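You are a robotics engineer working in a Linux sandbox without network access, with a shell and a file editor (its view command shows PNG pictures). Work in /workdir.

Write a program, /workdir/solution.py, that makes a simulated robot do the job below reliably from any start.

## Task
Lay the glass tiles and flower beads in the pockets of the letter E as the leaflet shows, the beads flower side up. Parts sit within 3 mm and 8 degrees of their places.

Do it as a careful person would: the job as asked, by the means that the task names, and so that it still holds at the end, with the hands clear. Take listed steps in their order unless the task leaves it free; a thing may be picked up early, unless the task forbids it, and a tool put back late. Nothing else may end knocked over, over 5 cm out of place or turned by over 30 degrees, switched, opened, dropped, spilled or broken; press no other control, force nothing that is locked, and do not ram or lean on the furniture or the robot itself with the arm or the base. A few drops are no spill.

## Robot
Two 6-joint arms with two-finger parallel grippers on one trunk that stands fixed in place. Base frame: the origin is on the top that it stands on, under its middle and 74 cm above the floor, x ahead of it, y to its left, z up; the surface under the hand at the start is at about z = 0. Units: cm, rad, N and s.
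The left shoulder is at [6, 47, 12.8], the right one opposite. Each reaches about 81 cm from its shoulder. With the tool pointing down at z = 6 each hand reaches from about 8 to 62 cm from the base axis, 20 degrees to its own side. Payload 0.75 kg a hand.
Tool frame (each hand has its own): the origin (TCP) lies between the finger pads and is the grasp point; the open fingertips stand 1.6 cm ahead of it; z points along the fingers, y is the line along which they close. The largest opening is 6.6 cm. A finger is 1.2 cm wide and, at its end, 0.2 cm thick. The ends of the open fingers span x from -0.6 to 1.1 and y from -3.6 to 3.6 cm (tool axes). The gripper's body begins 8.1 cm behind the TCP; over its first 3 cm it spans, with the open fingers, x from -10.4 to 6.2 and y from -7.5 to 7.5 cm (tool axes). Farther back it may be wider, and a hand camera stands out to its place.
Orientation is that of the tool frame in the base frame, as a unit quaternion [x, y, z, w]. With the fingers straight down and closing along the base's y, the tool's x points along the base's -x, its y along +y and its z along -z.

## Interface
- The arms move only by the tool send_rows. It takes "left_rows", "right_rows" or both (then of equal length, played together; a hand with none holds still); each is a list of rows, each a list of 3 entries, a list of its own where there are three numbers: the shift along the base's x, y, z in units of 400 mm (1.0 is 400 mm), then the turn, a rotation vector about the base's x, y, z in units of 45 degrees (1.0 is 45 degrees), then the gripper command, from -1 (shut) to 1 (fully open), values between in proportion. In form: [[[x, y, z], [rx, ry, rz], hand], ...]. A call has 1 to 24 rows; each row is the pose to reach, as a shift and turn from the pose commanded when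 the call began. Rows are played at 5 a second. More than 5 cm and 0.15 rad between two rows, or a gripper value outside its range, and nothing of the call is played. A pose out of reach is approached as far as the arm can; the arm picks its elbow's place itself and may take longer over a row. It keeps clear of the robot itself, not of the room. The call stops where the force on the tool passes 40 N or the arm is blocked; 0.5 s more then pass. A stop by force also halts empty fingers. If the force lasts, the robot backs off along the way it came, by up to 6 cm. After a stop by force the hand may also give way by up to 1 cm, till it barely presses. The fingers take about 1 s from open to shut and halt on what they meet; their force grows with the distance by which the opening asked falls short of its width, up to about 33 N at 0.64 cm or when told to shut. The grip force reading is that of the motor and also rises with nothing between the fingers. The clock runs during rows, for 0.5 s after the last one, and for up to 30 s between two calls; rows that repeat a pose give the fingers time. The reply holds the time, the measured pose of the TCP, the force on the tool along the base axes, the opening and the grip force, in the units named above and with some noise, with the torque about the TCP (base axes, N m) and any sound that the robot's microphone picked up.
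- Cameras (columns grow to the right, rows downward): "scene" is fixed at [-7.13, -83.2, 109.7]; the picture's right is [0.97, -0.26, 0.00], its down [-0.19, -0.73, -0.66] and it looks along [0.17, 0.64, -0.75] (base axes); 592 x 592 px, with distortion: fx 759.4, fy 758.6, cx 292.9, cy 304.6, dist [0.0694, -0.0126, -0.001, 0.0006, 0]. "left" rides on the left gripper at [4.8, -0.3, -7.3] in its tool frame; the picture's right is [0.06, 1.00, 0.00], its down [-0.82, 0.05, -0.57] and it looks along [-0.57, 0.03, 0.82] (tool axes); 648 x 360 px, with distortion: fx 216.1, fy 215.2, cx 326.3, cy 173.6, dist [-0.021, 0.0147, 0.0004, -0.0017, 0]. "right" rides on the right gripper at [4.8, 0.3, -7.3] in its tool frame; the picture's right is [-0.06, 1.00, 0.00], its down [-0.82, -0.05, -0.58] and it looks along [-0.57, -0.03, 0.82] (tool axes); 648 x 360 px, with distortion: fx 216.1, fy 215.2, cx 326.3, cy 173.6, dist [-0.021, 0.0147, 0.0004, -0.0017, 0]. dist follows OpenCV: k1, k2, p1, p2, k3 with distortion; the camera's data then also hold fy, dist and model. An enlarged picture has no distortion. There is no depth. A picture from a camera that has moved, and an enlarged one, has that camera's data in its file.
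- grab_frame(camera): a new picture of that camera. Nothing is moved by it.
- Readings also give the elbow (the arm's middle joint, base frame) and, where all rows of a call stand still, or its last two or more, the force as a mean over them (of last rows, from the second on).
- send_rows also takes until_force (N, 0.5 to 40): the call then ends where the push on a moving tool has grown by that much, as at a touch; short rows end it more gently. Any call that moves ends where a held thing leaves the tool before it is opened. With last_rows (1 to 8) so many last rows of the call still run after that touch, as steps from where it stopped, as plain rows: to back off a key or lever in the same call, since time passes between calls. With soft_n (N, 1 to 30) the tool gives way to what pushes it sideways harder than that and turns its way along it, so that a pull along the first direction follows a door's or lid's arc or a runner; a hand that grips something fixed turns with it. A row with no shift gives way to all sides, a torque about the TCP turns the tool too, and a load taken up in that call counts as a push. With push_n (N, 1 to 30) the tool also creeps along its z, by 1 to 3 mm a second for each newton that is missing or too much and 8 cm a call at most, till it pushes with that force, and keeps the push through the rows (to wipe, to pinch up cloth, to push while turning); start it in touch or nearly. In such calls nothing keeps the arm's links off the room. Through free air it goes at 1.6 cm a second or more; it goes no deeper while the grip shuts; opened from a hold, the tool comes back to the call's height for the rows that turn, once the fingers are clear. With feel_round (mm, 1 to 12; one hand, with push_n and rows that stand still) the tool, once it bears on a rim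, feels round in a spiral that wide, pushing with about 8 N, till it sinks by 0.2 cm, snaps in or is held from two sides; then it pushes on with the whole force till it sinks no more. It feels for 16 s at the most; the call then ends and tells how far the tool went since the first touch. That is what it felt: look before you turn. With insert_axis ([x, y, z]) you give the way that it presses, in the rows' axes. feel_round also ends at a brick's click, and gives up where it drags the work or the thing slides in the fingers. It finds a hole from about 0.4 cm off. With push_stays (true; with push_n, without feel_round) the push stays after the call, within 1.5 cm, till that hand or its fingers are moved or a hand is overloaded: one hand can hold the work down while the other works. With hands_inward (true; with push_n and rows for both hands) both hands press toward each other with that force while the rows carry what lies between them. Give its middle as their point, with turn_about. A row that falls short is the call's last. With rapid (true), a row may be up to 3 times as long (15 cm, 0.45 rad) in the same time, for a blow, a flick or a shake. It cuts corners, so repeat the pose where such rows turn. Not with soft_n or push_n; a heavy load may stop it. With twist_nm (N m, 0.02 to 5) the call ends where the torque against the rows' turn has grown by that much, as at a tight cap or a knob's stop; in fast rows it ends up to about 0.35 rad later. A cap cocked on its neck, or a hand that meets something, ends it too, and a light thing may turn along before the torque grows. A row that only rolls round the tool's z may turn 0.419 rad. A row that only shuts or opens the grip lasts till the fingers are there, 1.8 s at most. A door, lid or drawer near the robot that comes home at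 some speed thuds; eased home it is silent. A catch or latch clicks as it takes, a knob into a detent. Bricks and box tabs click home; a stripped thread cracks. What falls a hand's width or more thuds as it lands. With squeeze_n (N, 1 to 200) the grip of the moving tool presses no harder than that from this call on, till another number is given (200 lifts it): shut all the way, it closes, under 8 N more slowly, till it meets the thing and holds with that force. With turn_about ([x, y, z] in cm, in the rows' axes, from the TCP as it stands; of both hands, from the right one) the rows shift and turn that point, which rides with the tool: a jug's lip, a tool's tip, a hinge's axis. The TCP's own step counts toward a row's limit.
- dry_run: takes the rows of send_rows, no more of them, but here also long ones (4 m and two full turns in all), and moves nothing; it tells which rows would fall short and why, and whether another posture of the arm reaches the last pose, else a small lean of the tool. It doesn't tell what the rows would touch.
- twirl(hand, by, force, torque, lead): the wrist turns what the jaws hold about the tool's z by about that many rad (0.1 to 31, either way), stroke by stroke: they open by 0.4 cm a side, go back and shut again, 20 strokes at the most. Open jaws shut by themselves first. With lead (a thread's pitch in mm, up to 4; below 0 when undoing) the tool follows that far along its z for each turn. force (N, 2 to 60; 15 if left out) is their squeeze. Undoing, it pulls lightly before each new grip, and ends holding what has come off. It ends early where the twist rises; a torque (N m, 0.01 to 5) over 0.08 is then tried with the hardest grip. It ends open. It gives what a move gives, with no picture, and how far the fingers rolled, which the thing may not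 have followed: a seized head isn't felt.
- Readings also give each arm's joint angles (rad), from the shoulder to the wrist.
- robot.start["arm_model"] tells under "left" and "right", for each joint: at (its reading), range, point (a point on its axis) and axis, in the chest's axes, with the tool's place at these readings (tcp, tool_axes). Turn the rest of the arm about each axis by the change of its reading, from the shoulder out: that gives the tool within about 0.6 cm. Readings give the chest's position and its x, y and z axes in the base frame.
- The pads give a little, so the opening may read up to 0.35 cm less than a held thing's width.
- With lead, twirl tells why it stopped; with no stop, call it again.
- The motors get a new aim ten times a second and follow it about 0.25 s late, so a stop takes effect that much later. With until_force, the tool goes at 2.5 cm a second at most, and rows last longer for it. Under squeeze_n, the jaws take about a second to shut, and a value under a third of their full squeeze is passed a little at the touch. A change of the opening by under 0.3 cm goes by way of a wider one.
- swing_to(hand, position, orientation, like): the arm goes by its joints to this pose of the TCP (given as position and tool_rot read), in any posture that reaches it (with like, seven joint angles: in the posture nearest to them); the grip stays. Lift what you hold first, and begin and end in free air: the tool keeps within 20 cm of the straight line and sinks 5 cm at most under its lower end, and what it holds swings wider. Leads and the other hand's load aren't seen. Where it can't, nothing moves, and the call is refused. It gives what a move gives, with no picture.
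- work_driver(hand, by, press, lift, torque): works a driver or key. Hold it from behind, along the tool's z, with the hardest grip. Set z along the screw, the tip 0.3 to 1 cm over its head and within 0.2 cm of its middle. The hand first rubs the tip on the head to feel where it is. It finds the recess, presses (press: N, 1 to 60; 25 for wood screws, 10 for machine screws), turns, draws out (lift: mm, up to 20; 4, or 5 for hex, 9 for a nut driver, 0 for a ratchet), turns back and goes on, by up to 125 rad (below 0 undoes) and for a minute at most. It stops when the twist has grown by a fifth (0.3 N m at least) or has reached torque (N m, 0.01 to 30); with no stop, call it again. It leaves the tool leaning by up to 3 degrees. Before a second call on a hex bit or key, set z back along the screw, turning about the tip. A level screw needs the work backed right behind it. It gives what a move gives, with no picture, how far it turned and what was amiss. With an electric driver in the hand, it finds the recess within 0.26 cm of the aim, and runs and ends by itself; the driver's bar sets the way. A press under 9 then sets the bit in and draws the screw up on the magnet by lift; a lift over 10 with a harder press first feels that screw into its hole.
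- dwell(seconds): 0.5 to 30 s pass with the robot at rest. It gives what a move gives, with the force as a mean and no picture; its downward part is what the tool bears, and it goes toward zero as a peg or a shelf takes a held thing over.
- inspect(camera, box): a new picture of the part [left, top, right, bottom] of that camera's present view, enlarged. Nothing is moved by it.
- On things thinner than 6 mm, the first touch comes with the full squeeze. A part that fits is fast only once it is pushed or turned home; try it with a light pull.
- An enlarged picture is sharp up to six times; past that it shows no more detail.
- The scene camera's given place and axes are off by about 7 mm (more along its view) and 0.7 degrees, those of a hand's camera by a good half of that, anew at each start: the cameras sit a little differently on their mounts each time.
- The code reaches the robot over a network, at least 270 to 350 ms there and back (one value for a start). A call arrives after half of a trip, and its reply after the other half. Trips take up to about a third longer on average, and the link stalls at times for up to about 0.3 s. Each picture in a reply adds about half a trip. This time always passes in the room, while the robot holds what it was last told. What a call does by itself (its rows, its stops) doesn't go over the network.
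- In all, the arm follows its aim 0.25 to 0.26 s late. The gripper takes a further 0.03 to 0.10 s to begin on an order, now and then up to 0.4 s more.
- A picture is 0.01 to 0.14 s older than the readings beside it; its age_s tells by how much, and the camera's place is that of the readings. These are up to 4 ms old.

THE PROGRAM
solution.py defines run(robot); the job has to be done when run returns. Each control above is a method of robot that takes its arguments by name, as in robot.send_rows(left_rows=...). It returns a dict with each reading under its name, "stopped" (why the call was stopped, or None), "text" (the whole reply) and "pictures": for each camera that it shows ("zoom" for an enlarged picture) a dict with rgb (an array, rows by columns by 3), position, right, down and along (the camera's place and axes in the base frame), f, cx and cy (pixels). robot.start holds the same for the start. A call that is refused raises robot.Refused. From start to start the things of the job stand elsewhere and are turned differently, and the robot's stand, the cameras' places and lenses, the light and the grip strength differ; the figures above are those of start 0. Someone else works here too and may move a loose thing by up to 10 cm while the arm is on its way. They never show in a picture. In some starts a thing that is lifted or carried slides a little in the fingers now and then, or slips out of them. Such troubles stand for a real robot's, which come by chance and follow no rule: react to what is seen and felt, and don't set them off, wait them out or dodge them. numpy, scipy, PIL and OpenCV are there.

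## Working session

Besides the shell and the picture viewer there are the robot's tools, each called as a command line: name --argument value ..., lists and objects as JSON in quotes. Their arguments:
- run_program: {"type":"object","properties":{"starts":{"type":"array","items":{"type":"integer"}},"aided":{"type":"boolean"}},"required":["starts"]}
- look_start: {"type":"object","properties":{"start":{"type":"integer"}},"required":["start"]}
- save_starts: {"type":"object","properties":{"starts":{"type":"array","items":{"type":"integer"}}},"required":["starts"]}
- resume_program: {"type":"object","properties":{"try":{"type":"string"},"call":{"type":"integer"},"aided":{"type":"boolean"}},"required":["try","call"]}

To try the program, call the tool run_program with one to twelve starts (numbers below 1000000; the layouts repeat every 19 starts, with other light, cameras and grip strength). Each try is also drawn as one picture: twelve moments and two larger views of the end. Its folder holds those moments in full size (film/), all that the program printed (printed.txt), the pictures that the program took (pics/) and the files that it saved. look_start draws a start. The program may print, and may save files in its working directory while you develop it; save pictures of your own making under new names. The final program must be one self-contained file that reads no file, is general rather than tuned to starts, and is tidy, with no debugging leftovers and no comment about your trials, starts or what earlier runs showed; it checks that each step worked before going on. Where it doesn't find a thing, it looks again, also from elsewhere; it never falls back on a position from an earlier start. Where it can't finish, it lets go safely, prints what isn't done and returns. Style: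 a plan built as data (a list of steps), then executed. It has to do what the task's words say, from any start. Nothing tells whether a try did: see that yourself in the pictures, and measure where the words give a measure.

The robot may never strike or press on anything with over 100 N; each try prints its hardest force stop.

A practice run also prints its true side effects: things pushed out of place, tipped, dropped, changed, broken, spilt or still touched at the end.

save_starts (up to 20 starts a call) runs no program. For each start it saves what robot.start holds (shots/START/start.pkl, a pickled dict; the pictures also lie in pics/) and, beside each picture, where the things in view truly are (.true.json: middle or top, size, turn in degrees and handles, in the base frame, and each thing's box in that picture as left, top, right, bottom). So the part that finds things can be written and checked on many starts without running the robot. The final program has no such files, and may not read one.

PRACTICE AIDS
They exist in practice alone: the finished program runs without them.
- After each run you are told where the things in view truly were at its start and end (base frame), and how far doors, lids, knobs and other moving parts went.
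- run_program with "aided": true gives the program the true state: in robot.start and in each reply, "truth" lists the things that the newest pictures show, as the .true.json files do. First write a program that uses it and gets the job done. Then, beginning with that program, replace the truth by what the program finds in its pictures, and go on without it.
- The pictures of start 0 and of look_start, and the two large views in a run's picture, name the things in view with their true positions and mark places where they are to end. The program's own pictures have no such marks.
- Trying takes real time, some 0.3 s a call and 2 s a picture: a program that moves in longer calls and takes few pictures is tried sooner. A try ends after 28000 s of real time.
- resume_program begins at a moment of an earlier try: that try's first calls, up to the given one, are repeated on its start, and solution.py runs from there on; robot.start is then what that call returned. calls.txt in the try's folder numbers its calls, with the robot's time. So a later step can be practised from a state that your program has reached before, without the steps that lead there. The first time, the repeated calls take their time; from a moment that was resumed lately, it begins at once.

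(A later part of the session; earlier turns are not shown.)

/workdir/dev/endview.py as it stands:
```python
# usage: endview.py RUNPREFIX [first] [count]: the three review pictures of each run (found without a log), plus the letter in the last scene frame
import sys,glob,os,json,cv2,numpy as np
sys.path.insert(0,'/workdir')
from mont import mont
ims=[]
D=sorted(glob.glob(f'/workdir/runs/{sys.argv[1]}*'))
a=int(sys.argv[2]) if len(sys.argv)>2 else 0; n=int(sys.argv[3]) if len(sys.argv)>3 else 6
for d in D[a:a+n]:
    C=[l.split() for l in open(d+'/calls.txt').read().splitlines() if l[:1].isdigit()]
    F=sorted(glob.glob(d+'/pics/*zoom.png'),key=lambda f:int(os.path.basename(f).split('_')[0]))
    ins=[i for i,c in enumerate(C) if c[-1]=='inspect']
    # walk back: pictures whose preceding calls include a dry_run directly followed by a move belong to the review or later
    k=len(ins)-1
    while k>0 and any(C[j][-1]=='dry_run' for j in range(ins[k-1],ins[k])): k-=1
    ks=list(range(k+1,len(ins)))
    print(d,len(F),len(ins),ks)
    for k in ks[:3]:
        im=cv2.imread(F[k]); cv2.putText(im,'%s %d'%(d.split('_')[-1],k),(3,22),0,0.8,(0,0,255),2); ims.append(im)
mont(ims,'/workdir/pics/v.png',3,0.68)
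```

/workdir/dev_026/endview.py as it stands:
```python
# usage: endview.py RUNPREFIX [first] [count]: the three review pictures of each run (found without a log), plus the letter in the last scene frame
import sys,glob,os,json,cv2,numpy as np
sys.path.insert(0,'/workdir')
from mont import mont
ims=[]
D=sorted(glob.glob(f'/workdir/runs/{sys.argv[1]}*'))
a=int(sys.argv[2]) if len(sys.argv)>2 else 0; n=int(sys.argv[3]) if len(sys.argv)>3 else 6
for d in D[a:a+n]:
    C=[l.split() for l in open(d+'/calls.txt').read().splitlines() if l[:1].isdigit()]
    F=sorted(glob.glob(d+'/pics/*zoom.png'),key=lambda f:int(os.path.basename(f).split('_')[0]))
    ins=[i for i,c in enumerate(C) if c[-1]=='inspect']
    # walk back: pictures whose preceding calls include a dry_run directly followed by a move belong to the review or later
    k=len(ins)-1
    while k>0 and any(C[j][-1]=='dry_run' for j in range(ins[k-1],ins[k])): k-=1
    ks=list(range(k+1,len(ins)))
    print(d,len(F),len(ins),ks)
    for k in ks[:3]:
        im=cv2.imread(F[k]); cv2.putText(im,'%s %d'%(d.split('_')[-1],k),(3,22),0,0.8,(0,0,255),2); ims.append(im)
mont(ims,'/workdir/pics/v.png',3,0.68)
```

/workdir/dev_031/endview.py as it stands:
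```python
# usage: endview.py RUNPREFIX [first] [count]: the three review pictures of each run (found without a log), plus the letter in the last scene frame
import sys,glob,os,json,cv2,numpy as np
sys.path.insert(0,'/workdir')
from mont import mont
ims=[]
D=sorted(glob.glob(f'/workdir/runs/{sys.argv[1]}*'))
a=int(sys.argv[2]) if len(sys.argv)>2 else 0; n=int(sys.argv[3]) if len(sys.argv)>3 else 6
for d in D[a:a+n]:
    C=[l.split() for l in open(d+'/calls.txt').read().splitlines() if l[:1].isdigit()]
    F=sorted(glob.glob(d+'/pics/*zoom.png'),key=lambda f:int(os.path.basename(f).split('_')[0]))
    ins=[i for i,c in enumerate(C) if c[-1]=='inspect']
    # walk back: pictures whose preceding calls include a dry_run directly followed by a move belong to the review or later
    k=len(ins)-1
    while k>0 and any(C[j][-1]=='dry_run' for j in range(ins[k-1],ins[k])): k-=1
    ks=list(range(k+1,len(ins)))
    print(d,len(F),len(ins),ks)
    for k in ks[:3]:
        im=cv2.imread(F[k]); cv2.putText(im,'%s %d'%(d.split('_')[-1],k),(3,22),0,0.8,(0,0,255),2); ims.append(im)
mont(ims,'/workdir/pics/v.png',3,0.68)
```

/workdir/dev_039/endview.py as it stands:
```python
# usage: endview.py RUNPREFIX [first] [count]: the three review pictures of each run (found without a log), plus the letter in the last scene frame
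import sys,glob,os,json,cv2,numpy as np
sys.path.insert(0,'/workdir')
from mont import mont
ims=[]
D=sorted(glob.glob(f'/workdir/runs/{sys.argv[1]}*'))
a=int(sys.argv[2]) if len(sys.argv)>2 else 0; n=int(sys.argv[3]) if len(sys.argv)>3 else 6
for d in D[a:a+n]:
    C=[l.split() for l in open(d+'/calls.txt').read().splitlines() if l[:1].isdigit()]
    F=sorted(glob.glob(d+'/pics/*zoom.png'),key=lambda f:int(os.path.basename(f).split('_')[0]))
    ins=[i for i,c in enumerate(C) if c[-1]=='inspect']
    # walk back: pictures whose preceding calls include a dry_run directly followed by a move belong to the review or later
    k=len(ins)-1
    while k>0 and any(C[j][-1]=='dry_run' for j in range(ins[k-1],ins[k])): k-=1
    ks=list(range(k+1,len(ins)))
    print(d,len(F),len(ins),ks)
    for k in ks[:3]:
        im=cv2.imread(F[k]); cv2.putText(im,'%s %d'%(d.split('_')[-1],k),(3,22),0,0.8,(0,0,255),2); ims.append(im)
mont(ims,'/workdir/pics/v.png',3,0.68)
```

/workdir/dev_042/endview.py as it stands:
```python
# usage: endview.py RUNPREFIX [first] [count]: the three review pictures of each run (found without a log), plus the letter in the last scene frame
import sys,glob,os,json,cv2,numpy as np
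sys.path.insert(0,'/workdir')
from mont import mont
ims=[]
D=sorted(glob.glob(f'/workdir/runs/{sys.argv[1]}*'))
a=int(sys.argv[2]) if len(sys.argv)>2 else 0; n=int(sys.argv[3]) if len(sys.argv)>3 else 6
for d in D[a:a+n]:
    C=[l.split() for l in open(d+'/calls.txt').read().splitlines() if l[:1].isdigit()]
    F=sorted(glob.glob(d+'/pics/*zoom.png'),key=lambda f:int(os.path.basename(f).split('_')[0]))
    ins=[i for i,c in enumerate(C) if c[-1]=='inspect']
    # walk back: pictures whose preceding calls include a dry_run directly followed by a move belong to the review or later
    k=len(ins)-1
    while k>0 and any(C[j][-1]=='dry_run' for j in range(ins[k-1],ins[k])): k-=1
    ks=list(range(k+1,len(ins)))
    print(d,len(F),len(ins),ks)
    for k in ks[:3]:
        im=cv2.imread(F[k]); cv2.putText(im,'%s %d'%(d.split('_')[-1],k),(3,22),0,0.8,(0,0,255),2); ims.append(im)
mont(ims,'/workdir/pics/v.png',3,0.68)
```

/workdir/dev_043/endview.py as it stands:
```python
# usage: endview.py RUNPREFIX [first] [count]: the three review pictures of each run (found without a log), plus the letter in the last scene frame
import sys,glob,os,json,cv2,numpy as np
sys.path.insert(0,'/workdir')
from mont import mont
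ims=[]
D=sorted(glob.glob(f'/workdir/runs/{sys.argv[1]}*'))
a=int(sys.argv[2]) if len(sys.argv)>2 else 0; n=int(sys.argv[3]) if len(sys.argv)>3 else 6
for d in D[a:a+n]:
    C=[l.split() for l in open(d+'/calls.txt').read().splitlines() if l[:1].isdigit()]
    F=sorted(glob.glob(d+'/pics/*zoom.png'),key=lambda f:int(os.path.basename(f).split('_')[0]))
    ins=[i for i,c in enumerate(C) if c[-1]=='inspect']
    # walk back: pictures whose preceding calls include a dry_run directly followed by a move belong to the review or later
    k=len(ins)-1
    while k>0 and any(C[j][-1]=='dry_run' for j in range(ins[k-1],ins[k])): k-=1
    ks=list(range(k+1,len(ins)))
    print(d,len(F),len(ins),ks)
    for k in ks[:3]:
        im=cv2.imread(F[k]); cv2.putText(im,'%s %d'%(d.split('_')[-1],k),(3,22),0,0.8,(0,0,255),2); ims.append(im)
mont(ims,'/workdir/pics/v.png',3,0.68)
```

run_program --starts '[700001,700003,700005,700007,700009,700011,700013,700015,700017,700018,700002,700004]'

```text
start 700001: the program ran to its end; ended at 730 s after 585 calls; force stops 0; side effects: none; picture: runs/044_start700001/film.png
truly, at the start (base frame, cm): pocketed ee letter middle [37.6, 8.7, 1.3], turned 91.0 degrees; glass tile middle [32.4, 46.9, 0.6], turned 52.0 degrees; glass tile middle [50.2, 29.2, 0.6], turned 23.0 degrees; glass tile middle [12.7, 35.0, 0.6], turned -74.0 degrees; flower bead middle [7.4, 25.9, 0.6], turned -66.0 degrees; glass tile middle [52.1, 42.8, 0.6], turned -57.0 degrees; glass tile middle [12.5, 15.7, 0.6], turned 109.0 degrees; flower bead middle [48.3, 38.1, 0.6], turned 93.0 degrees; glass tile middle [49.0, 19.9, 0.6], turned -161.0 degrees; glass tile middle [9.8, -11.2, 0.6], turned 103.0 degrees; flower bead middle [22.4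, -24.2, 0.6], turned -74.0 degrees; glass tile middle [13.2, 5.2, 0.6], turned -30.0 degrees; glass tile middle [8.1, -0.5, 0.6], turned -64.0 degrees; glass tile middle [32.9, -10.0, 1.0], turned 115.0 degrees; glass tile middle [21.7, 8.7, 0.6], turned 129.0 degrees; glass tile middle [54.2, -10.3, 0.6], turned 85.0 degrees
truly, at the end (base frame, cm): pocketed ee letter middle [37.5, 8.9, 1.3], turned 92.0 degrees; glass tile middle [37.4, 10.4, 2.7], turned 2.0 degrees; glass tile middle [46.5, 7.6, 2.7], turned -89.0 degrees; glass tile middle [46.5, 4.7, 2.7], turned -178.0 degrees; flower bead middle [28.4, 13.2, 2.7], turned -89.0 degrees; glass tile middle [43.6, 4.6, 2.7], turned 2.0 degrees; glass tile middle [40.6, 4.5, 2.7], turned 92.0 degrees; flower bead middle [37.4, 13.3, 2.7], turned 91.0 degrees; glass tile middle [37.5, 7.3, 2.7], turned -178.0 degrees; glass tile middle [46.5, 10.6, 2.7], turned -178.0 degrees; flower bead middle [37.5, 4.3, 2.7], turned -134.0 degrees; glass tile middle [28.5, 7.2, 2.7], turned -89.0 degrees; glass tile middle [31.5, 4.2, 2.7], turned -88.0 degrees; glass tile middle [28.6, 4.1, 2.7], turned -178.0 degrees; glass tile middle [34.6, 4.3, 2.7], turned 92.0 degrees; glass tile middle [28.4, 10.1, 2.7], turned 92.0 degrees

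start 700003: the program ran to its end; ended at 808 s after 640 calls; force stops 0; side effects: none; picture: runs/044_start700003/film.png
truly, at the start (base frame, cm): pocketed ee letter middle [26.8, -0.2, 1.3], turned -88.0 degrees; glass tile middle [36.9, 11.9, 0.6], turned 97.0 degrees; glass tile middle [7.5, 30.1, 0.6], turned 149.0 degrees; glass tile middle [5.5, 7.4, 0.6], turned -5.0 degrees; flower bead middle [21.5, 36.7, 0.6], turned -137.0 degrees; glass tile middle [28.2, 21.3, 1.0], turned -29.0 degrees; glass tile middle [11.6, -1.3, 0.6], turned -151.0 degrees; flower bead middle [23.4, 16.1, 1.0], turned 79.0 degrees; glass tile middle [31.6, 35.4, 0.6], turned 172.0 degrees; glass tile middle [5.3, -28.4, 0.6], turned 33.0 degrees; flower bead middle [38.0, -22.7, 0.6], turned -123.0 degrees; glass tile middle [24.3, -34.7, 0.6], turned 160.0 degrees; glass tile middle [34.9, -13.2, 0.6], turned 44.0 degrees; glass tile middle [24.5, -15.8, 1.0], turned 152.0 degrees; flower bead middle [36.1, 21.9, 0.6], turned 152.0 degrees; spare glass tile middle [23.0, 20.0, 1.0], turned -94.0 degrees
truly, at the end (base frame, cm): pocketed ee letter middle [26.7, 0.3, 1.3], turned -87.0 degrees; glass tile middle [35.4, 5.1, 2.7], turned 93.0 degrees; glass tile middle [29.4, 5.0, 2.7], turned -177.0 degrees; glass tile middle [35.7, -0.8, 2.7], turned -177.0 degrees; flower bead middle [17.9, -4.6, 2.7], turned -177.0 degrees; glass tile middle [26.7, 1.7, 2.7], turned -87.0 degrees; glass tile middle [35.6, 2.1, 2.7], turned -178.0 degrees; flower bead middle [26.5, 4.8, 2.7], turned 138.0 degrees; glass tile middle [32.5, 5.0, 2.7], turned -177.0 degrees; glass tile middle [17.5, 4.3, 2.7], turned -87.0 degrees; flower bead middle [27.0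, -4.3, 2.7], turned -133.0 degrees; glass tile middle [23.5, 4.6, 2.7], turned -177.0 degrees; glass tile middle [20.5, 4.5, 2.7], turned -88.0 degrees; glass tile middle [26.7, -1.3, 2.7], turned -177.0 degrees; glass tile middle [17.7, 1.3, 2.7], turned -178.0 degrees; glass tile middle [17.8, -1.7, 2.7], turned 93.0 degrees

start 700005: the program ran to its end; ended at 696 s after 527 calls; force stops 0; side effects: none; picture: runs/044_start700005/film.png
truly, at the start (base frame, cm): pocketed ee letter middle [36.6, 6.4, 1.3], turned -91.0 degrees; glass tile middle [40.1, 18.0, 1.0], turned 159.0 degrees; glass tile middle [48.5, 20.3, 0.6], turned -47.0 degrees; glass tile middle [49.6, 25.2, 0.6], turned -50.0 degrees; flower bead middle [19.3, 32.1, 0.6], turned -28.0 degrees; glass tile middle [15.5, 19.4, 0.6], turned 67.0 degrees; glass tile middle [21.2, 9.2, 0.6], turned 25.0 degrees; flower bead middle [36.3, 39.4, 0.6], turned -53.0 degrees; glass tile middle [38.9, 29.3, 1.0], turned -106.0 degrees; glass tile middle [21.8, -19.8, 0.6], turned -25.0 degrees; flower bead middle [19.8, 2.0, 0.6], turned 146.0 degrees; glass tile middle [43.7, -3.4, 0.6], turned -84.0 degrees; glass tile middle [28.4, -29.1, 0.6], turned 97.0 degrees; glass tile middle [10.2, -10.3, 0.6], turned -45.0 degrees; glass tile middle [22.6, -29.2, 0.6], turned -24.0 degrees; glass tile middle [26.7, -8.1, 1.0], turned -111.0 degrees
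truly, at the end (base frame, cm): pocketed ee letter middle [37.3, 6.6, 1.3], turned -88.0 degrees; glass tile middle [37.3, 5.2, 2.7], turned 91.0 degrees; glass tile middle [40.1, 11.3, 2.7], turned 2.0 degrees; glass tile middle [28.1, 10.9, 2.7], turned 2.0 degrees; flower bead middle [46.3, 2.3, 2.7], turned -7.0 degrees; glass tile middle [43.1, 11.3, 2.7], turned -178.0 degrees; glass tile middle [34.1, 11.1, 2.7], turned 2.0 degrees; flower bead middle [37.1, 11.1, 2.7], turned -43.0 degrees; glass tile middle [31.2, 11.0, 2.7], turned -88.0 degrees; glass tile middle [28.3, 4.9, 2.7], turned 92.0 degrees; flower bead middle [37.3, 2.2, 2.7], turned 137.0 degrees; glass tile middle [46.3, 8.4, 2.7], turned -89.0 degrees; glass tile middle [37.3, 8.2, 2.7], turned -178.0 degrees; glass tile middle [46.1, 11.4, 2.7], turned 1.0 degrees; glass tile middle [28.3, 7.9, 2.7], turned 1.0 degrees; glass tile middle [46.2, 5.5, 2.7], turned -88.0 degrees

start 700007: the program ran to its end; ended at 823 s after 641 calls; force stops 0; side effects: none; picture: runs/044_start700007/film.png
truly, at the start (base frame, cm): pocketed ee letter middle [26.6, -3.9, 1.3], turned -87.0 degrees; glass tile middle [22.7, 20.4, 1.0], turned -34.0 degrees; glass tile middle [21.1, 10.2, 1.0], turned 119.0 degrees; glass tile middle [28.0, 11.3, 1.0], turned -150.0 degrees; flower bead middle [36.3, 31.1, 0.6], turned -102.0 degrees; glass tile middle [10.1, -6.2, 0.6], turned -33.0 degrees; glass tile middle [36.6, 8.5, 0.6], turned -173.0 degrees; flower bead middle [14.2, 32.5, 0.6], turned -96.0 degrees; glass tile middle [16.2, 22.4, 1.0], turned 137.0 degrees; glass tile middle [34.7, -30.1, 0.6], turned 100.0 degrees; flower bead middle [33.5, -40.3, 0.6], turned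 88.0 degrees; glass tile middle [16.5, -28.4, 1.0], turned -168.0 degrees; glass tile middle [1.9, -29.1, 0.6], turned -67.0 degrees; glass tile middle [8.4, -14.9, 0.6], turned 47.0 degrees; glass tile middle [2.3, -13.0, 0.6], turned -105.0 degrees; glass tile middle [27.5, -26.7, 1.0], turned 95.0 degrees
truly, at the end (base frame, cm): pocketed ee letter middle [26.7, -4.0, 1.3], turned -88.0 degrees; glass tile middle [17.5, 0.1, 2.7], turned -88.0 degrees; glass tile middle [29.5, 0.6, 2.7], turned 93.0 degrees; glass tile middle [35.5, 0.9, 2.7], turned -178.0 degrees; flower bead middle [17.8, -8.8, 2.7], turned -178.0 degrees; glass tile middle [20.5, 0.2, 2.7], turned -88.0 degrees; glass tile middle [23.5, 0.4, 2.7], turned -177.0 degrees; flower bead middle [26.8, -8.5, 2.7], turned 48.0 degrees; glass tile middle [26.6, -2.5, 2.7], turned 92.0 degrees; glass tile middle [26.8, -5.4, 2.7], turned -178.0 degrees; flower bead middle [26.5, 0.5, 2.7], turned 92.0 degrees; glass tile middle [17.6, -3.0, 2.7], turned -178.0 degrees; glass tile middle [32.5, 0.7, 2.7], turned -178.0 degrees; glass tile middle [17.8, -5.9, 2.7], turned 2.0 degrees; glass tile middle [35.6, -2.1, 2.7], turned -177.0 degrees; glass tile middle [35.8, -5.1, 2.7], turned -177.0 degrees

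start 700009: the program ran to its end; ended at 710 s after 571 calls; force stops 0; side effects: none; picture: runs/044_start700009/film.png
truly, at the start (base frame, cm): pocketed ee letter middle [30.0, 0.0, 1.3], turned -90.0 degrees; glass tile middle [2.6, 17.1, 0.6], turned 73.0 degrees; glass tile middle [9.0, 26.3, 0.6], turned 136.0 degrees; glass tile middle [20.8, 27.1, 1.0], turned 138.0 degrees; flower bead middle [12.6, -8.0, 0.6], turned -169.0 degrees; glass tile middle [18.0, 35.6, 0.6], turned -62.0 degrees; glass tile middle [13.0, 34.0, 0.6], turned 145.0 degrees; flower bead middle [24.6, 34.8, 0.6], turned 154.0 degrees; glass tile middle [43.4, 17.2, 0.6], turned 19.0 degrees; glass tile middle [13.1, 17.1, 0.6], turned -164.0 degrees; flower bead middle [33.8, -24.0, 1.0], turned 48.0 degrees; glass tile middle [32.2, -34.0, 0.6], turned 59.0 degrees; glass tile middle [44.5, -15.5, 0.6], turned 0.0 degrees; glass tile middle [12.6, -0.4, 0.6], turned 26.0 degrees; glass tile middle [18.4, -32.2, 0.6], turned 4.0 degrees; glass tile middle [27.2, -33.7, 0.6], turned -125.0 degrees
truly, at the end (base frame, cm): pocketed ee letter middle [31.2, 0.1, 1.3], turned -93.0 degrees; glass tile middle [40.4, 4.3, 2.7], turned 87.0 degrees; glass tile middle [34.4, 4.5, 2.7], turned 87.0 degrees; glass tile middle [22.2, -1.1, 2.7], turned 87.0 degrees; flower bead middle [40.1, -4.9, 2.7], turned 177.0 degrees; glass tile middle [25.5, 4.8, 2.7], turned -2.0 degrees; glass tile middle [28.4, 4.8, 2.7], turned 87.0 degrees; flower bead middle [31.4, 4.6, 2.7], turned 178.0 degrees; glass tile middle [37.5, 4.3, 2.7], turned 178.0 degrees; glass tile middle [40.1, -1.7, 2.7], turned 177.0 degrees; flower bead middle [31.1, -4.5, 2.7], turned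 87.0 degrees; glass tile middle [40.3, 1.1, 2.7], turned 88.0 degrees; glass tile middle [31.3, 1.5, 2.7], turned -2.0 degrees; glass tile middle [31.1, -1.3, 2.7], turned -3.0 degrees; glass tile middle [22.3, 2.0, 2.7], turned 87.0 degrees; glass tile middle [22.4, 4.9, 2.7], turned -93.0 degrees

start 700011: the program ran to its end; ended at 691 s after 557 calls; force stops 0; side effects: none; picture: runs/044_start700011/film.png
truly, at the start (base frame, cm): pocketed ee letter middle [25.0, 10.0, 1.3], turned -90.0 degrees; glass tile middle [18.8, 44.7, 0.6], turned 9.0 degrees; glass tile middle [37.3, 46.1, 0.6], turned 2.0 degrees; glass tile middle [23.9, 43.2, 0.6], turned 54.0 degrees; flower bead middle [10.5, 11.3, 0.6], turned -84.0 degrees; glass tile middle [3.0, 14.4, 0.6], turned 138.0 degrees; glass tile middle [41.2, 23.4, 0.6], turned -163.0 degrees; flower bead middle [29.5, 28.4, 1.0], turned 68.0 degrees; glass tile middle [40.7, -1.5, 0.6], turned -65.0 degrees; glass tile middle [26.7, -10.3, 1.0], turned -168.0 degrees; flower bead middle [6.0, -8.0, 0.6], turned 107.0 degrees; glass tile middle [22.3, -8.5, 1.0], turned -178.0 degrees; glass tile middle [36.0, -6.5, 0.6], turned -24.0 degrees; glass tile middle [19.6, 24.4, 1.0], turned -136.0 degrees; glass tile middle [40.5, 14.7, 0.6], turned 169.0 degrees; glass tile middle [41.6, -17.5, 0.6], turned -149.0 degrees
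truly, at the end (base frame, cm): pocketed ee letter middle [25.1, 9.9, 1.3], turned -91.0 degrees; glass tile middle [16.2, 8.6, 2.7], turned -91.0 degrees; glass tile middle [22.2, 14.5, 2.7], turned -91.0 degrees; glass tile middle [34.1, 14.3, 2.7], turned 89.0 degrees; flower bead middle [16.1, 5.5, 2.7], turned -136.0 degrees; glass tile middle [19.2, 14.5, 2.7], turned 179.0 degrees; glass tile middle [34.2, 11.3, 2.7], turned -91.0 degrees; flower bead middle [25.1, 5.4, 2.7], turned -1.0 degrees; glass tile middle [31.2, 14.3, 2.7], turned -2.0 degrees; glass tile middle [25.0, 8.4, 2.7], turned 179.0 degrees; flower bead middle [25.1, 14.4, 2.7], turned 179.0 degrees; glass tile middle [16.2, 11.6, 2.7], turned 179.0 degrees; glass tile middle [25.1, 11.4, 2.7], turned -1.0 degrees; glass tile middle [34.1, 8.3, 2.7], turned 179.0 degrees; glass tile middle [28.2, 14.4, 2.7], turned 179.0 degrees; glass tile middle [16.2, 14.5, 2.7], turned -91.0 degrees

start 700013: the program ran to its end; ended at 831 s after 690 calls; force stops 0; side effects: none; picture: runs/044_start700013/film.png
truly, at the start (base frame, cm): pocketed ee letter middle [35.0, 0.0, 1.3], turned -90.0 degrees; glass tile middle [50.7, 21.1, 0.6], turned -110.0 degrees; glass tile middle [17.0, 14.7, 0.6], turned -77.0 degrees; glass tile middle [37.0, 33.7, 0.6], turned 98.0 degrees; flower bead middle [40.3, 16.1, 1.0], turned -45.0 degrees; glass tile middle [45.8, 10.3, 0.6], turned -142.0 degrees; glass tile middle [45.7, -11.7, 0.6], turned 69.0 degrees; flower bead middle [29.0, 19.7, 1.0], turned 144.0 degrees; glass tile middle [34.3, 16.2, 1.0], turned -71.0 degrees; glass tile middle [20.2, 3.9, 0.6], turned -171.0 degrees; flower bead middle [25.5, -9.4, 0.6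], turned -81.0 degrees; glass tile middle [16.1, -3.6, 0.6], turned -97.0 degrees; glass tile middle [39.2, -39.3, 0.6], turned -98.0 degrees; glass tile middle [17.0, -19.9, 0.6], turned -23.0 degrees; glass tile middle [38.7, 9.1, 0.6], turned 83.0 degrees; glass tile middle [19.0, -27.4, 0.6], turned -23.0 degrees
truly, at the end (base frame, cm): pocketed ee letter middle [35.3, -0.6, 1.3], turned -91.0 degrees; glass tile middle [44.3, 3.7, 2.7], turned 179.0 degrees; glass tile middle [26.3, 1.1, 2.7], turned -91.0 degrees; glass tile middle [26.4, 4.1, 2.7], turned -2.0 degrees; flower bead middle [26.3, -4.9, 2.7], turned -91.0 degrees; glass tile middle [41.4, 3.7, 2.7], turned -91.0 degrees; glass tile middle [32.4, 3.9, 2.7], turned 179.0 degrees; flower bead middle [35.3, 3.9, 2.7], turned 179.0 degrees; glass tile middle [35.4, 0.9, 2.7], turned -91.0 degrees; glass tile middle [35.2, -2.2, 2.7], turned 179.0 degrees; flower bead middle [35.3, -5.1, 2.7], turned -91.0 degrees; glass tile middle [38.3, 3.9, 2.7], turned -92.0 degrees; glass tile middle [29.3, 4.1, 2.7], turned -91.0 degrees; glass tile middle [44.3, -2.3, 2.7], turned -1.0 degrees; glass tile middle [44.3, 0.8, 2.7], turned 89.0 degrees; glass tile middle [26.3, -2.0, 2.7], turned -1.0 degrees

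start 700015: the program ran to its end; ended at 790 s after 583 calls; force stops 0; side effects: none; picture: runs/044_start700015/film.png
truly, at the start (base frame, cm): pocketed ee letter middle [30.8, -1.6, 1.3], turned 90.0 degrees; glass tile middle [11.5, -1.2, 0.6], turned -36.0 degrees; glass tile middle [10.3, 5.3, 0.6], turned 129.0 degrees; glass tile middle [9.9, 17.6, 0.6], turned 38.0 degrees; flower bead middle [24.3, 31.7, 0.6], turned -79.0 degrees; glass tile middle [12.8, 35.8, 0.6], turned 148.0 degrees; glass tile middle [9.0, 27.1, 0.6], turned 144.0 degrees; flower bead middle [39.9, 19.6, 0.6], turned -88.0 degrees; glass tile middle [24.5, 36.2, 0.6], turned -118.0 degrees; glass tile middle [13.9, -7.7, 0.6], turned -29.0 degrees; flower bead middle [37.2, -23.0, 0.6], turned 15.0 degrees; glass tile middle [26.7, 15.5, 1.0], turned -168.0 degrees; glass tile middle [36.5, -34.0, 0.6], turned 39.0 degrees; glass tile middle [21.4, -19.4, 1.0], turned 28.0 degrees; glass tile middle [38.4, 12.0, 0.6], turned 72.0 degrees; glass tile middle [3.3, -25.0, 0.6], turned 143.0 degrees
truly, at the end (base frame, cm): pocketed ee letter middle [31.9, -2.1, 1.3], turned 87.0 degrees; glass tile middle [40.9, -1.1, 2.7], turned 88.0 degrees; glass tile middle [40.7, -4.1, 2.7], turned 87.0 degrees; glass tile middle [22.9, -0.1, 2.7], turned 87.0 degrees; flower bead middle [41.0, 2.0, 2.7], turned -92.0 degrees; glass tile middle [37.7, -6.9, 2.7], turned -3.0 degrees; glass tile middle [22.8, -3.1, 2.7], turned 177.0 degrees; flower bead middle [32.0, 2.5, 2.7], turned -138.0 degrees; glass tile middle [25.7, -6.2, 2.7], turned -94.0 degrees; glass tile middle [40.6, -7.1, 2.7], turned -3.0 degrees; flower bead middle [31.6, -6.5, 2.7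], turned -93.0 degrees; glass tile middle [34.6, -6.7, 2.7], turned 177.0 degrees; glass tile middle [31.9, -3.6, 2.7], turned 87.0 degrees; glass tile middle [31.9, -0.6, 2.7], turned 87.0 degrees; glass tile middle [28.7, -6.5, 2.7], turned -3.0 degrees; glass tile middle [22.7, -6.2, 2.7], turned 87.0 degrees

start 700017: the program ran to its end; ended at 760 s after 620 calls; force stops 0; side effects: none; picture: runs/044_start700017/film.png
truly, at the start (base frame, cm): pocketed ee letter middle [34.9, 6.2, 1.3], turned 92.0 degrees; glass tile middle [49.9, 27.9, 0.6], turned -94.0 degrees; glass tile middle [7.4, 11.8, 0.6], turned 34.0 degrees; glass tile middle [5.3, 30.1, 0.6], turned -34.0 degrees; flower bead middle [40.0, 40.0, 0.6], turned 62.0 degrees; glass tile middle [11.7, 19.4, 0.6], turned -35.0 degrees; glass tile middle [18.7, 10.9, 0.6], turned 106.0 degrees; flower bead middle [41.6, 24.4, 0.6], turned 133.0 degrees; glass tile middle [43.0, -7.3, 0.6], turned -26.0 degrees; glass tile middle [41.3, -25.3, 0.6], turned 72.0 degrees; glass tile middle [32.6, -34.5, 0.6], turned 47.0 degrees; glass tile middle [43.9, -12.6, 0.6], turned -72.0 degrees; glass tile middle [17.6, 2.8, 0.6], turned 50.0 degrees; glass tile middle [35.8, -23.3, 1.0], turned -179.0 degrees; flower bead middle [23.7, 18.4, 1.0], turned -177.0 degrees; spare glass tile middle [27.8, -21.4, 1.0], turned -86.0 degrees
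truly, at the end (base frame, cm): pocketed ee letter middle [35.6, 6.4, 1.3], turned 90.0 degrees; glass tile middle [44.5, 8.0, 2.7], turned -90.0 degrees; glass tile middle [44.6, 5.0, 2.7], turned 0.0 degrees; glass tile middle [26.6, 7.9, 2.7], turned 1.0 degrees; flower bead middle [26.6, 10.9, 2.7], turned 0.0 degrees; glass tile middle [41.7, 1.9, 2.7], turned 0.0 degrees; glass tile middle [26.6, 4.9, 2.7], turned 90.0 degrees; flower bead middle [35.5, 11.0, 2.7], turned 45.0 degrees; glass tile middle [35.6, 5.0, 2.7], turned 1.0 degrees; glass tile middle [44.6, 2.0, 2.7], turned 180.0 degrees; flower bead middle [35.5, 1.9, 2.7], turned -180.0 degrees; glass tile middle [32.6, 1.9, 2.7], turned 90.0 degrees; glass tile middle [29.7, 1.9, 2.7], turned 0.0 degrees; glass tile middle [26.6, 1.9, 2.7], turned -90.0 degrees; glass tile middle [38.5, 2.0, 2.7], turned 0.0 degrees; glass tile middle [35.6, 7.9, 2.7], turned -89.0 degrees

start 700018: the program ran to its end; ended at 782 s after 595 calls; force stops 0; side effects: none; picture: runs/044_start700018/film.png
truly, at the start (base frame, cm): pocketed ee letter middle [30.4, -3.8, 1.3], turned -86.0 degrees; glass tile middle [30.0, 19.0, 1.0], turned -179.0 degrees; glass tile middle [43.5, 15.8, 0.6], turned -171.0 degrees; glass tile middle [42.7, 21.0, 0.6], turned 161.0 degrees; flower bead middle [5.6, 17.0, 0.6], turned 39.0 degrees; glass tile middle [8.0, 6.5, 0.6], turned 102.0 degrees; glass tile middle [49.6, 25.5, 0.6], turned 119.0 degrees; flower bead middle [18.5, 29.9, 0.6], turned -85.0 degrees; glass tile middle [43.4, 6.6, 0.6], turned 129.0 degrees; glass tile middle [46.3, -28.0, 0.6], turned 85.0 degrees; flower bead middle [12.2, -21.6, 0.6], turned 153.0 degrees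; glass tile middle [13.2, 3.6, 0.6], turned 52.0 degrees; glass tile middle [45.5, -20.5, 0.6], turned 158.0 degrees; glass tile middle [25.7, 8.5, 1.0], turned 2.0 degrees; glass tile middle [14.6, -7.1, 0.6], turned 78.0 degrees; glass tile middle [20.4, -19.4, 1.0], turned -169.0 degrees
truly, at the end (base frame, cm): pocketed ee letter middle [30.6, -3.6, 1.3], turned -87.0 degrees; glass tile middle [21.7, -5.6, 2.7], turned -177.0 degrees; glass tile middle [21.5, -2.5, 2.7], turned -177.0 degrees; glass tile middle [39.3, 1.4, 2.7], turned 93.0 degrees; flower bead middle [21.8, -8.5, 2.7], turned 48.0 degrees; glass tile middle [36.3, 1.2, 2.7], turned 93.0 degrees; glass tile middle [39.4, -1.6, 2.7], turned 93.0 degrees; flower bead middle [30.3, 0.9, 2.7], turned -42.0 degrees; glass tile middle [24.3, 0.6, 2.7], turned -87.0 degrees; glass tile middle [39.7, -4.7, 2.7], turned 92.0 degrees; flower bead middle [30.8, -8.2, 2.7], turned -177.0 degrees; glass tile middle [33.4, 1.1, 2.7], turned 92.0 degrees; glass tile middle [30.4, -2.2, 2.7], turned 93.0 degrees; glass tile middle [21.3, 0.4, 2.7], turned 3.0 degrees; glass tile middle [27.3, 0.6, 2.7], turned 93.0 degrees; glass tile middle [30.6, -5.2, 2.7], turned -177.0 degrees

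start 700002: the program ran to its end; ended at 725 s after 545 calls; force stops 0; side effects: none; picture: runs/044_start700002/film.png
truly, at the start (base frame, cm): pocketed ee letter middle [30.7, -1.6, 1.3], turned -93.0 degrees; glass tile middle [15.7, 8.4, 0.6], turned 178.0 degrees; glass tile middle [23.8, 37.2, 0.6], turned 87.0 degrees; glass tile middle [39.7, 16.0, 0.6], turned 177.0 degrees; flower bead middle [23.8, 15.0, 1.0], turned 142.0 degrees; glass tile middle [33.1, 36.2, 0.6], turned -65.0 degrees; glass tile middle [19.3, 26.9, 1.0], turned 122.0 degrees; flower bead middle [38.3, 23.9, 0.6], turned 169.0 degrees; glass tile middle [32.5, 16.7, 1.0], turned -47.0 degrees; glass tile middle [30.5, -15.7, 1.0], turned -20.0 degrees; flower bead middle [15.3, -36.9, 0.6], turned -178.0 degrees; glass tile middle [32.7, -37.1, 0.6], turned 66.0 degrees; glass tile middle [11.1, -30.2, 0.6], turned 146.0 degrees; glass tile middle [15.2, 0.4, 0.6], turned -57.0 degrees; glass tile middle [42.1, -30.6, 0.6], turned -96.0 degrees; glass tile middle [4.9, -13.3, 0.6], turned 143.0 degrees
truly, at the end (base frame, cm): pocketed ee letter middle [30.7, -1.2, 1.3], turned -96.0 degrees; glass tile middle [22.3, 4.3, 2.7], turned 174.0 degrees; glass tile middle [21.9, 1.4, 2.7], turned -7.0 degrees; glass tile middle [40.1, 2.3, 2.7], turned 174.0 degrees; flower bead middle [21.2, -4.6, 2.7], turned 129.0 degrees; glass tile middle [37.2, 2.5, 2.7], turned -6.0 degrees; glass tile middle [34.1, 3.0, 2.7], turned 83.0 degrees; flower bead middle [31.1, 3.4, 2.7], turned -141.0 degrees; glass tile middle [30.9, 0.3, 2.7], turned -96.0 degrees; glass tile middle [21.5, -1.7, 2.7], turned -6.0 degrees; flower bead middle [30.2, -5.6, 2.7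], turned 39.0 degrees; glass tile middle [28.2, 3.7, 2.7], turned 173.0 degrees; glass tile middle [25.2, 3.9, 2.7], turned 84.0 degrees; glass tile middle [30.6, -2.7, 2.7], turned -6.0 degrees; glass tile middle [39.7, -0.7, 2.7], turned -6.0 degrees; glass tile middle [39.5, -3.7, 2.7], turned 174.0 degrees

start 700004: the program ran to its end; ended at 624 s after 505 calls; force stops 0; side effects: none; picture: runs/044_start700004/film.png
truly, at the start (base frame, cm): pocketed ee letter middle [24.6, -10.4, 1.3], turned -90.0 degrees; glass tile middle [9.3, -4.6, 0.6], turned 37.0 degrees; glass tile middle [33.0, 8.4, 1.0], turned 145.0 degrees; glass tile middle [22.0, 26.1, 0.6], turned -146.0 degrees; flower bead middle [36.8, 14.5, 1.0], turned -112.0 degrees; glass tile middle [40.4, 4.1, 0.6], turned 106.0 degrees; glass tile middle [29.0, 25.0, 0.6], turned -87.0 degrees; flower bead middle [14.6, 1.8, 0.6], turned -57.0 degrees; glass tile middle [13.5, 17.2, 0.6], turned 94.0 degrees; glass tile middle [15.2, -36.0, 0.6], turned -39.0 degrees; flower bead middle [40.6, -38.0, 0.6], turned 172.0 degrees; glass tile middle [6.6, -10.4, 0.6], turned -43.0 degrees; glass tile middle [48.1, -32.8, 0.6], turned 49.0 degrees; glass tile middle [22.6, -44.9, 0.6], turned 34.0 degrees; glass tile middle [5.2, -17.5, 0.6], turned -120.0 degrees; glass tile middle [27.4, -28.8, 1.0], turned 153.0 degrees
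truly, at the end (base frame, cm): pocketed ee letter middle [25.0, -10.1, 1.3], turned -90.0 degrees; glass tile middle [34.0, -11.7, 2.7], turned 90.0 degrees; glass tile middle [21.9, -5.5, 2.7], turned 90.0 degrees; glass tile middle [15.9, -5.5, 2.7], turned 180.0 degrees; flower bead middle [15.9, -14.6, 2.7], turned -135.0 degrees; glass tile middle [24.9, -8.6, 2.7], turned 0.0 degrees; glass tile middle [16.0, -8.5, 2.7], turned -180.0 degrees; flower bead middle [25.0, -5.5, 2.7], turned -136.0 degrees; glass tile middle [18.9, -5.5, 2.7], turned 180.0 degrees; glass tile middle [25.0, -11.7, 2.7], turned -1.0 degrees; flower bead middle [25.0, -14.6, 2.7], turned -136.0 degrees; glass tile middle [33.9, -8.7, 2.7], turned 0.0 degrees; glass tile middle [31.1, -5.6, 2.7], turned 90.0 degrees; glass tile middle [34.0, -5.7, 2.7], turned 90.0 degrees; glass tile middle [28.0, -5.6, 2.7], turned -91.0 degrees; glass tile middle [16.0, -11.6, 2.7], turned -180.0 degrees
```

```bash
cd /workdir && ls runs/044_start700005 runs/044_start700005/film | head -40; cat runs/044_*/printed.txt | head; python3 dev/endview.py 044 0 6; cp pics/v.png pics/v1.png; python3 dev/endview.py 044 6 6; awk '/===== lay the blue bead of row 4, column 4/,/===== lay the red/' runs/043_start600041/log.txt | cut -c1-170
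```

```text
runs/044_start700005:
calls.txt
film
film.png
pics
printed.txt
solution.py

runs/044_start700005/film:
00_0s.png
01_26s.png
02_65s.png
03_92s.png
04_135s.png
05_168s.png
06_237s.png
07_295s.png
08_406s.png
09_501s.png
10_658s.png
11_696s.png
/workdir/runs/044_start700001 201 201 [197, 198, 199, 200]
/workdir/runs/044_start700002 189 189 [181, 182, 183, 184, 185, 186, 187, 188]
/workdir/runs/044_start700003 226 226 [220, 221, 222, 223, 224, 225]
/workdir/runs/044_start700004 177 177 [172, 173, 174, 175, 176]
/workdir/runs/044_start700005 186 186 [180, 181, 182, 183, 184, 185]
/workdir/runs/044_start700007 222 222 [212, 213, 214, 215, 216, 217, 218, 219, 220, 221]
/workdir/runs/044_start700009 196 196 [191, 192, 193, 194, 195]
/workdir/runs/044_start700011 190 190 [183, 184, 185, 186, 187, 188, 189]
/workdir/runs/044_start700013 247 247 [242, 243, 244, 245, 246]
/workdir/runs/044_start700015 211 211 [206, 207, 208, 209, 210]
/workdir/runs/044_start700017 217 217 [213, 214, 215, 216]
/workdir/runs/044_start700018 211 211 [203, 204, 205, 206, 207, 208, 209, 210]
 503.9 p140 ===== lay the blue bead of row 4, column 4
 503.9 p140 choose (3, 3) blue [[0.5]]
 509.2 p140    went left [25.  0. 24.  0.  0.] 16 [ -6.68   4.45 -11.8 ]
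 512.7 p140    went right [43.99  0.91  8.    0.01  0.  ] 11 [4.1  3.11 2.11]
 512.7 p141   part blue blue [0.4  0.34 0.64 0.63] [-2.97 -2.27  3.15  0.16 -0.04  0.  ] at [ 32.14 -13.14   0.32] 0.94
 512.7 p141   outlined 0.64 1.00
 515.5 p141    went right [42.76  0.91  3.34  0.09  0.  ] 3 [-0.72 -0.41 -7.62]
 515.5 p141 pick right blue [ 32.14 -13.14   0.32] [42.76  0.91  0.94  0.09  0.  ] 0.01 3.70  
 515.5 p142   part blue blue [0.79 0.66] [ 0.19  0.35  0.21  0.17  0.1  -0.  ] at [ 32.12 -13.11   0.34] 0.97
 515.5 p142   outlined 0.79 1.00
 517.5 p142    step [0.1  2.27 1.43] turn 
 518.7 p142    step [0.47 1.01 0.84]  
 518.7 p143   part blue blue [0.75 0.71] [-0.06 -0.07  0.4  -0.01  0.21 -0.  ] at [ 32.12 -13.12   0.38] 0.97
 518.7 p143   outlined 0.75 1.00
 518.7 p143   grip miss [-0.51 -0.92 -1.25]
 520.4 p143    gripmove 0.00 42.67 [0.71 0.85 0.21]
 520.4 p143   shut 1.97 [ 1.12 -0.   -4.94  0.   -0.6   0.  ]
 522.0 p143    step [-0.6  -0.54  1.54]  
 522.0 p144   held 1.97 0.87 0.80 [-0.9  -0.02 -0.33 -0.1  -0.03 -0.12]
 522.0 p144   grip height [ 0.23 -0.02 -5.28 -0.1  -0.63 -0.13]
 525.8 p144    went right [55.67  0.88  4.78  0.85 -0.01] 10 [ 0.39 -1.62 -5.48]
 525.8 p144 drop (3, 3) [55.67  0.88  2.58  0.85 -0.01] 0.55 3.70
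 525.8 p145   still 1.97 0.92 0.80 [-0.05 -0.03  0.    0.01  0.02 -0.06]
 525.8 p145   letter 130 1.00 [ 0.23  0.42  0.46 -0.01  0.17 -0.06]
 525.8 p145   MISS [ 1.95  0.61 27.15  1.07  0.21 -0.22] [0.7, 2.0, 2.6]
 527.6 p145    step [-0.12 -0.16  0.47] turn 
 527.6 p146   still 1.97 0.98 0.86 [-0.05 -0.02  0.    0.   -0.03 -0.07]
 527.6 p146   letter 107 1.00 [ 0.45  0.14  0.19 -0.15  0.15 -0.06]
 527.6 p146   MISS [ 0.25  0.07 14.29  0.87  0.45  0.03] [5.5, 7.9, 0.9]
 529.4 p146    step [0.9 1.7 3.3]  
 529.4 p147   still 1.97 0.97 0.85 [-0.06 -0.02  0.   -0.    0.01 -0.07]
 529.4 p147   letter 84 0.94 [ 0.18 -0.07  0.51 -0.03  0.25 -0.02]
 529.4 p147   MISS [-1.51  1.09  3.97  1.08  0.63  0.13] [6.3, 7.3, 1.2]
 531.1 p147    step [0.23 1.34 2.74]  
 531.1 p148   still 1.97 0.97 0.86 [-0.05 -0.02  0.    0.01  0.01 -0.07]
 531.1 p148   letter 88 0.98 [ 0.73  0.06  0.26 -0.11  0.24  0.  ]
 531.1 p148   MISS [-1.    0.5   5.01  0.92  0.54  0.12] [-4.9, -4.4, -2.5]
 532.8 p148    step [0.88 0.65 1.05]  touch
 532.8 p149   still 1.97 0.98 0.87 [-0.01 -0.02  0.   -0.01 -0.03 -0.07]
 532.8 p149   letter 74 0.91 [ 0.33 -0.19  0.29  0.02  0.2   0.1 ]
 532.8 p149   MISS [-0.4   0.85 -0.12  0.81  0.42  0.27] [5.6, 5.5, 2.8]
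 534.5 p149    gripmove 3.70 55.57 [-1.46  0.55  0.56]
 536.1 p149    step [ -2.5   -3.01 -10.76]  
 536.1 p150   letter 164 0.99 [-0.55  6.21  0.13 -0.04  0.1   1.07]
 536.1 p150 SEATED? blue 0.73 0.15 blue 0.79 [-0.61 -0.86 -0.03  0.02 -0.02  0.  ] 0.95
 536.1 p150 ===== lay the red bead of row 1, column 4
```

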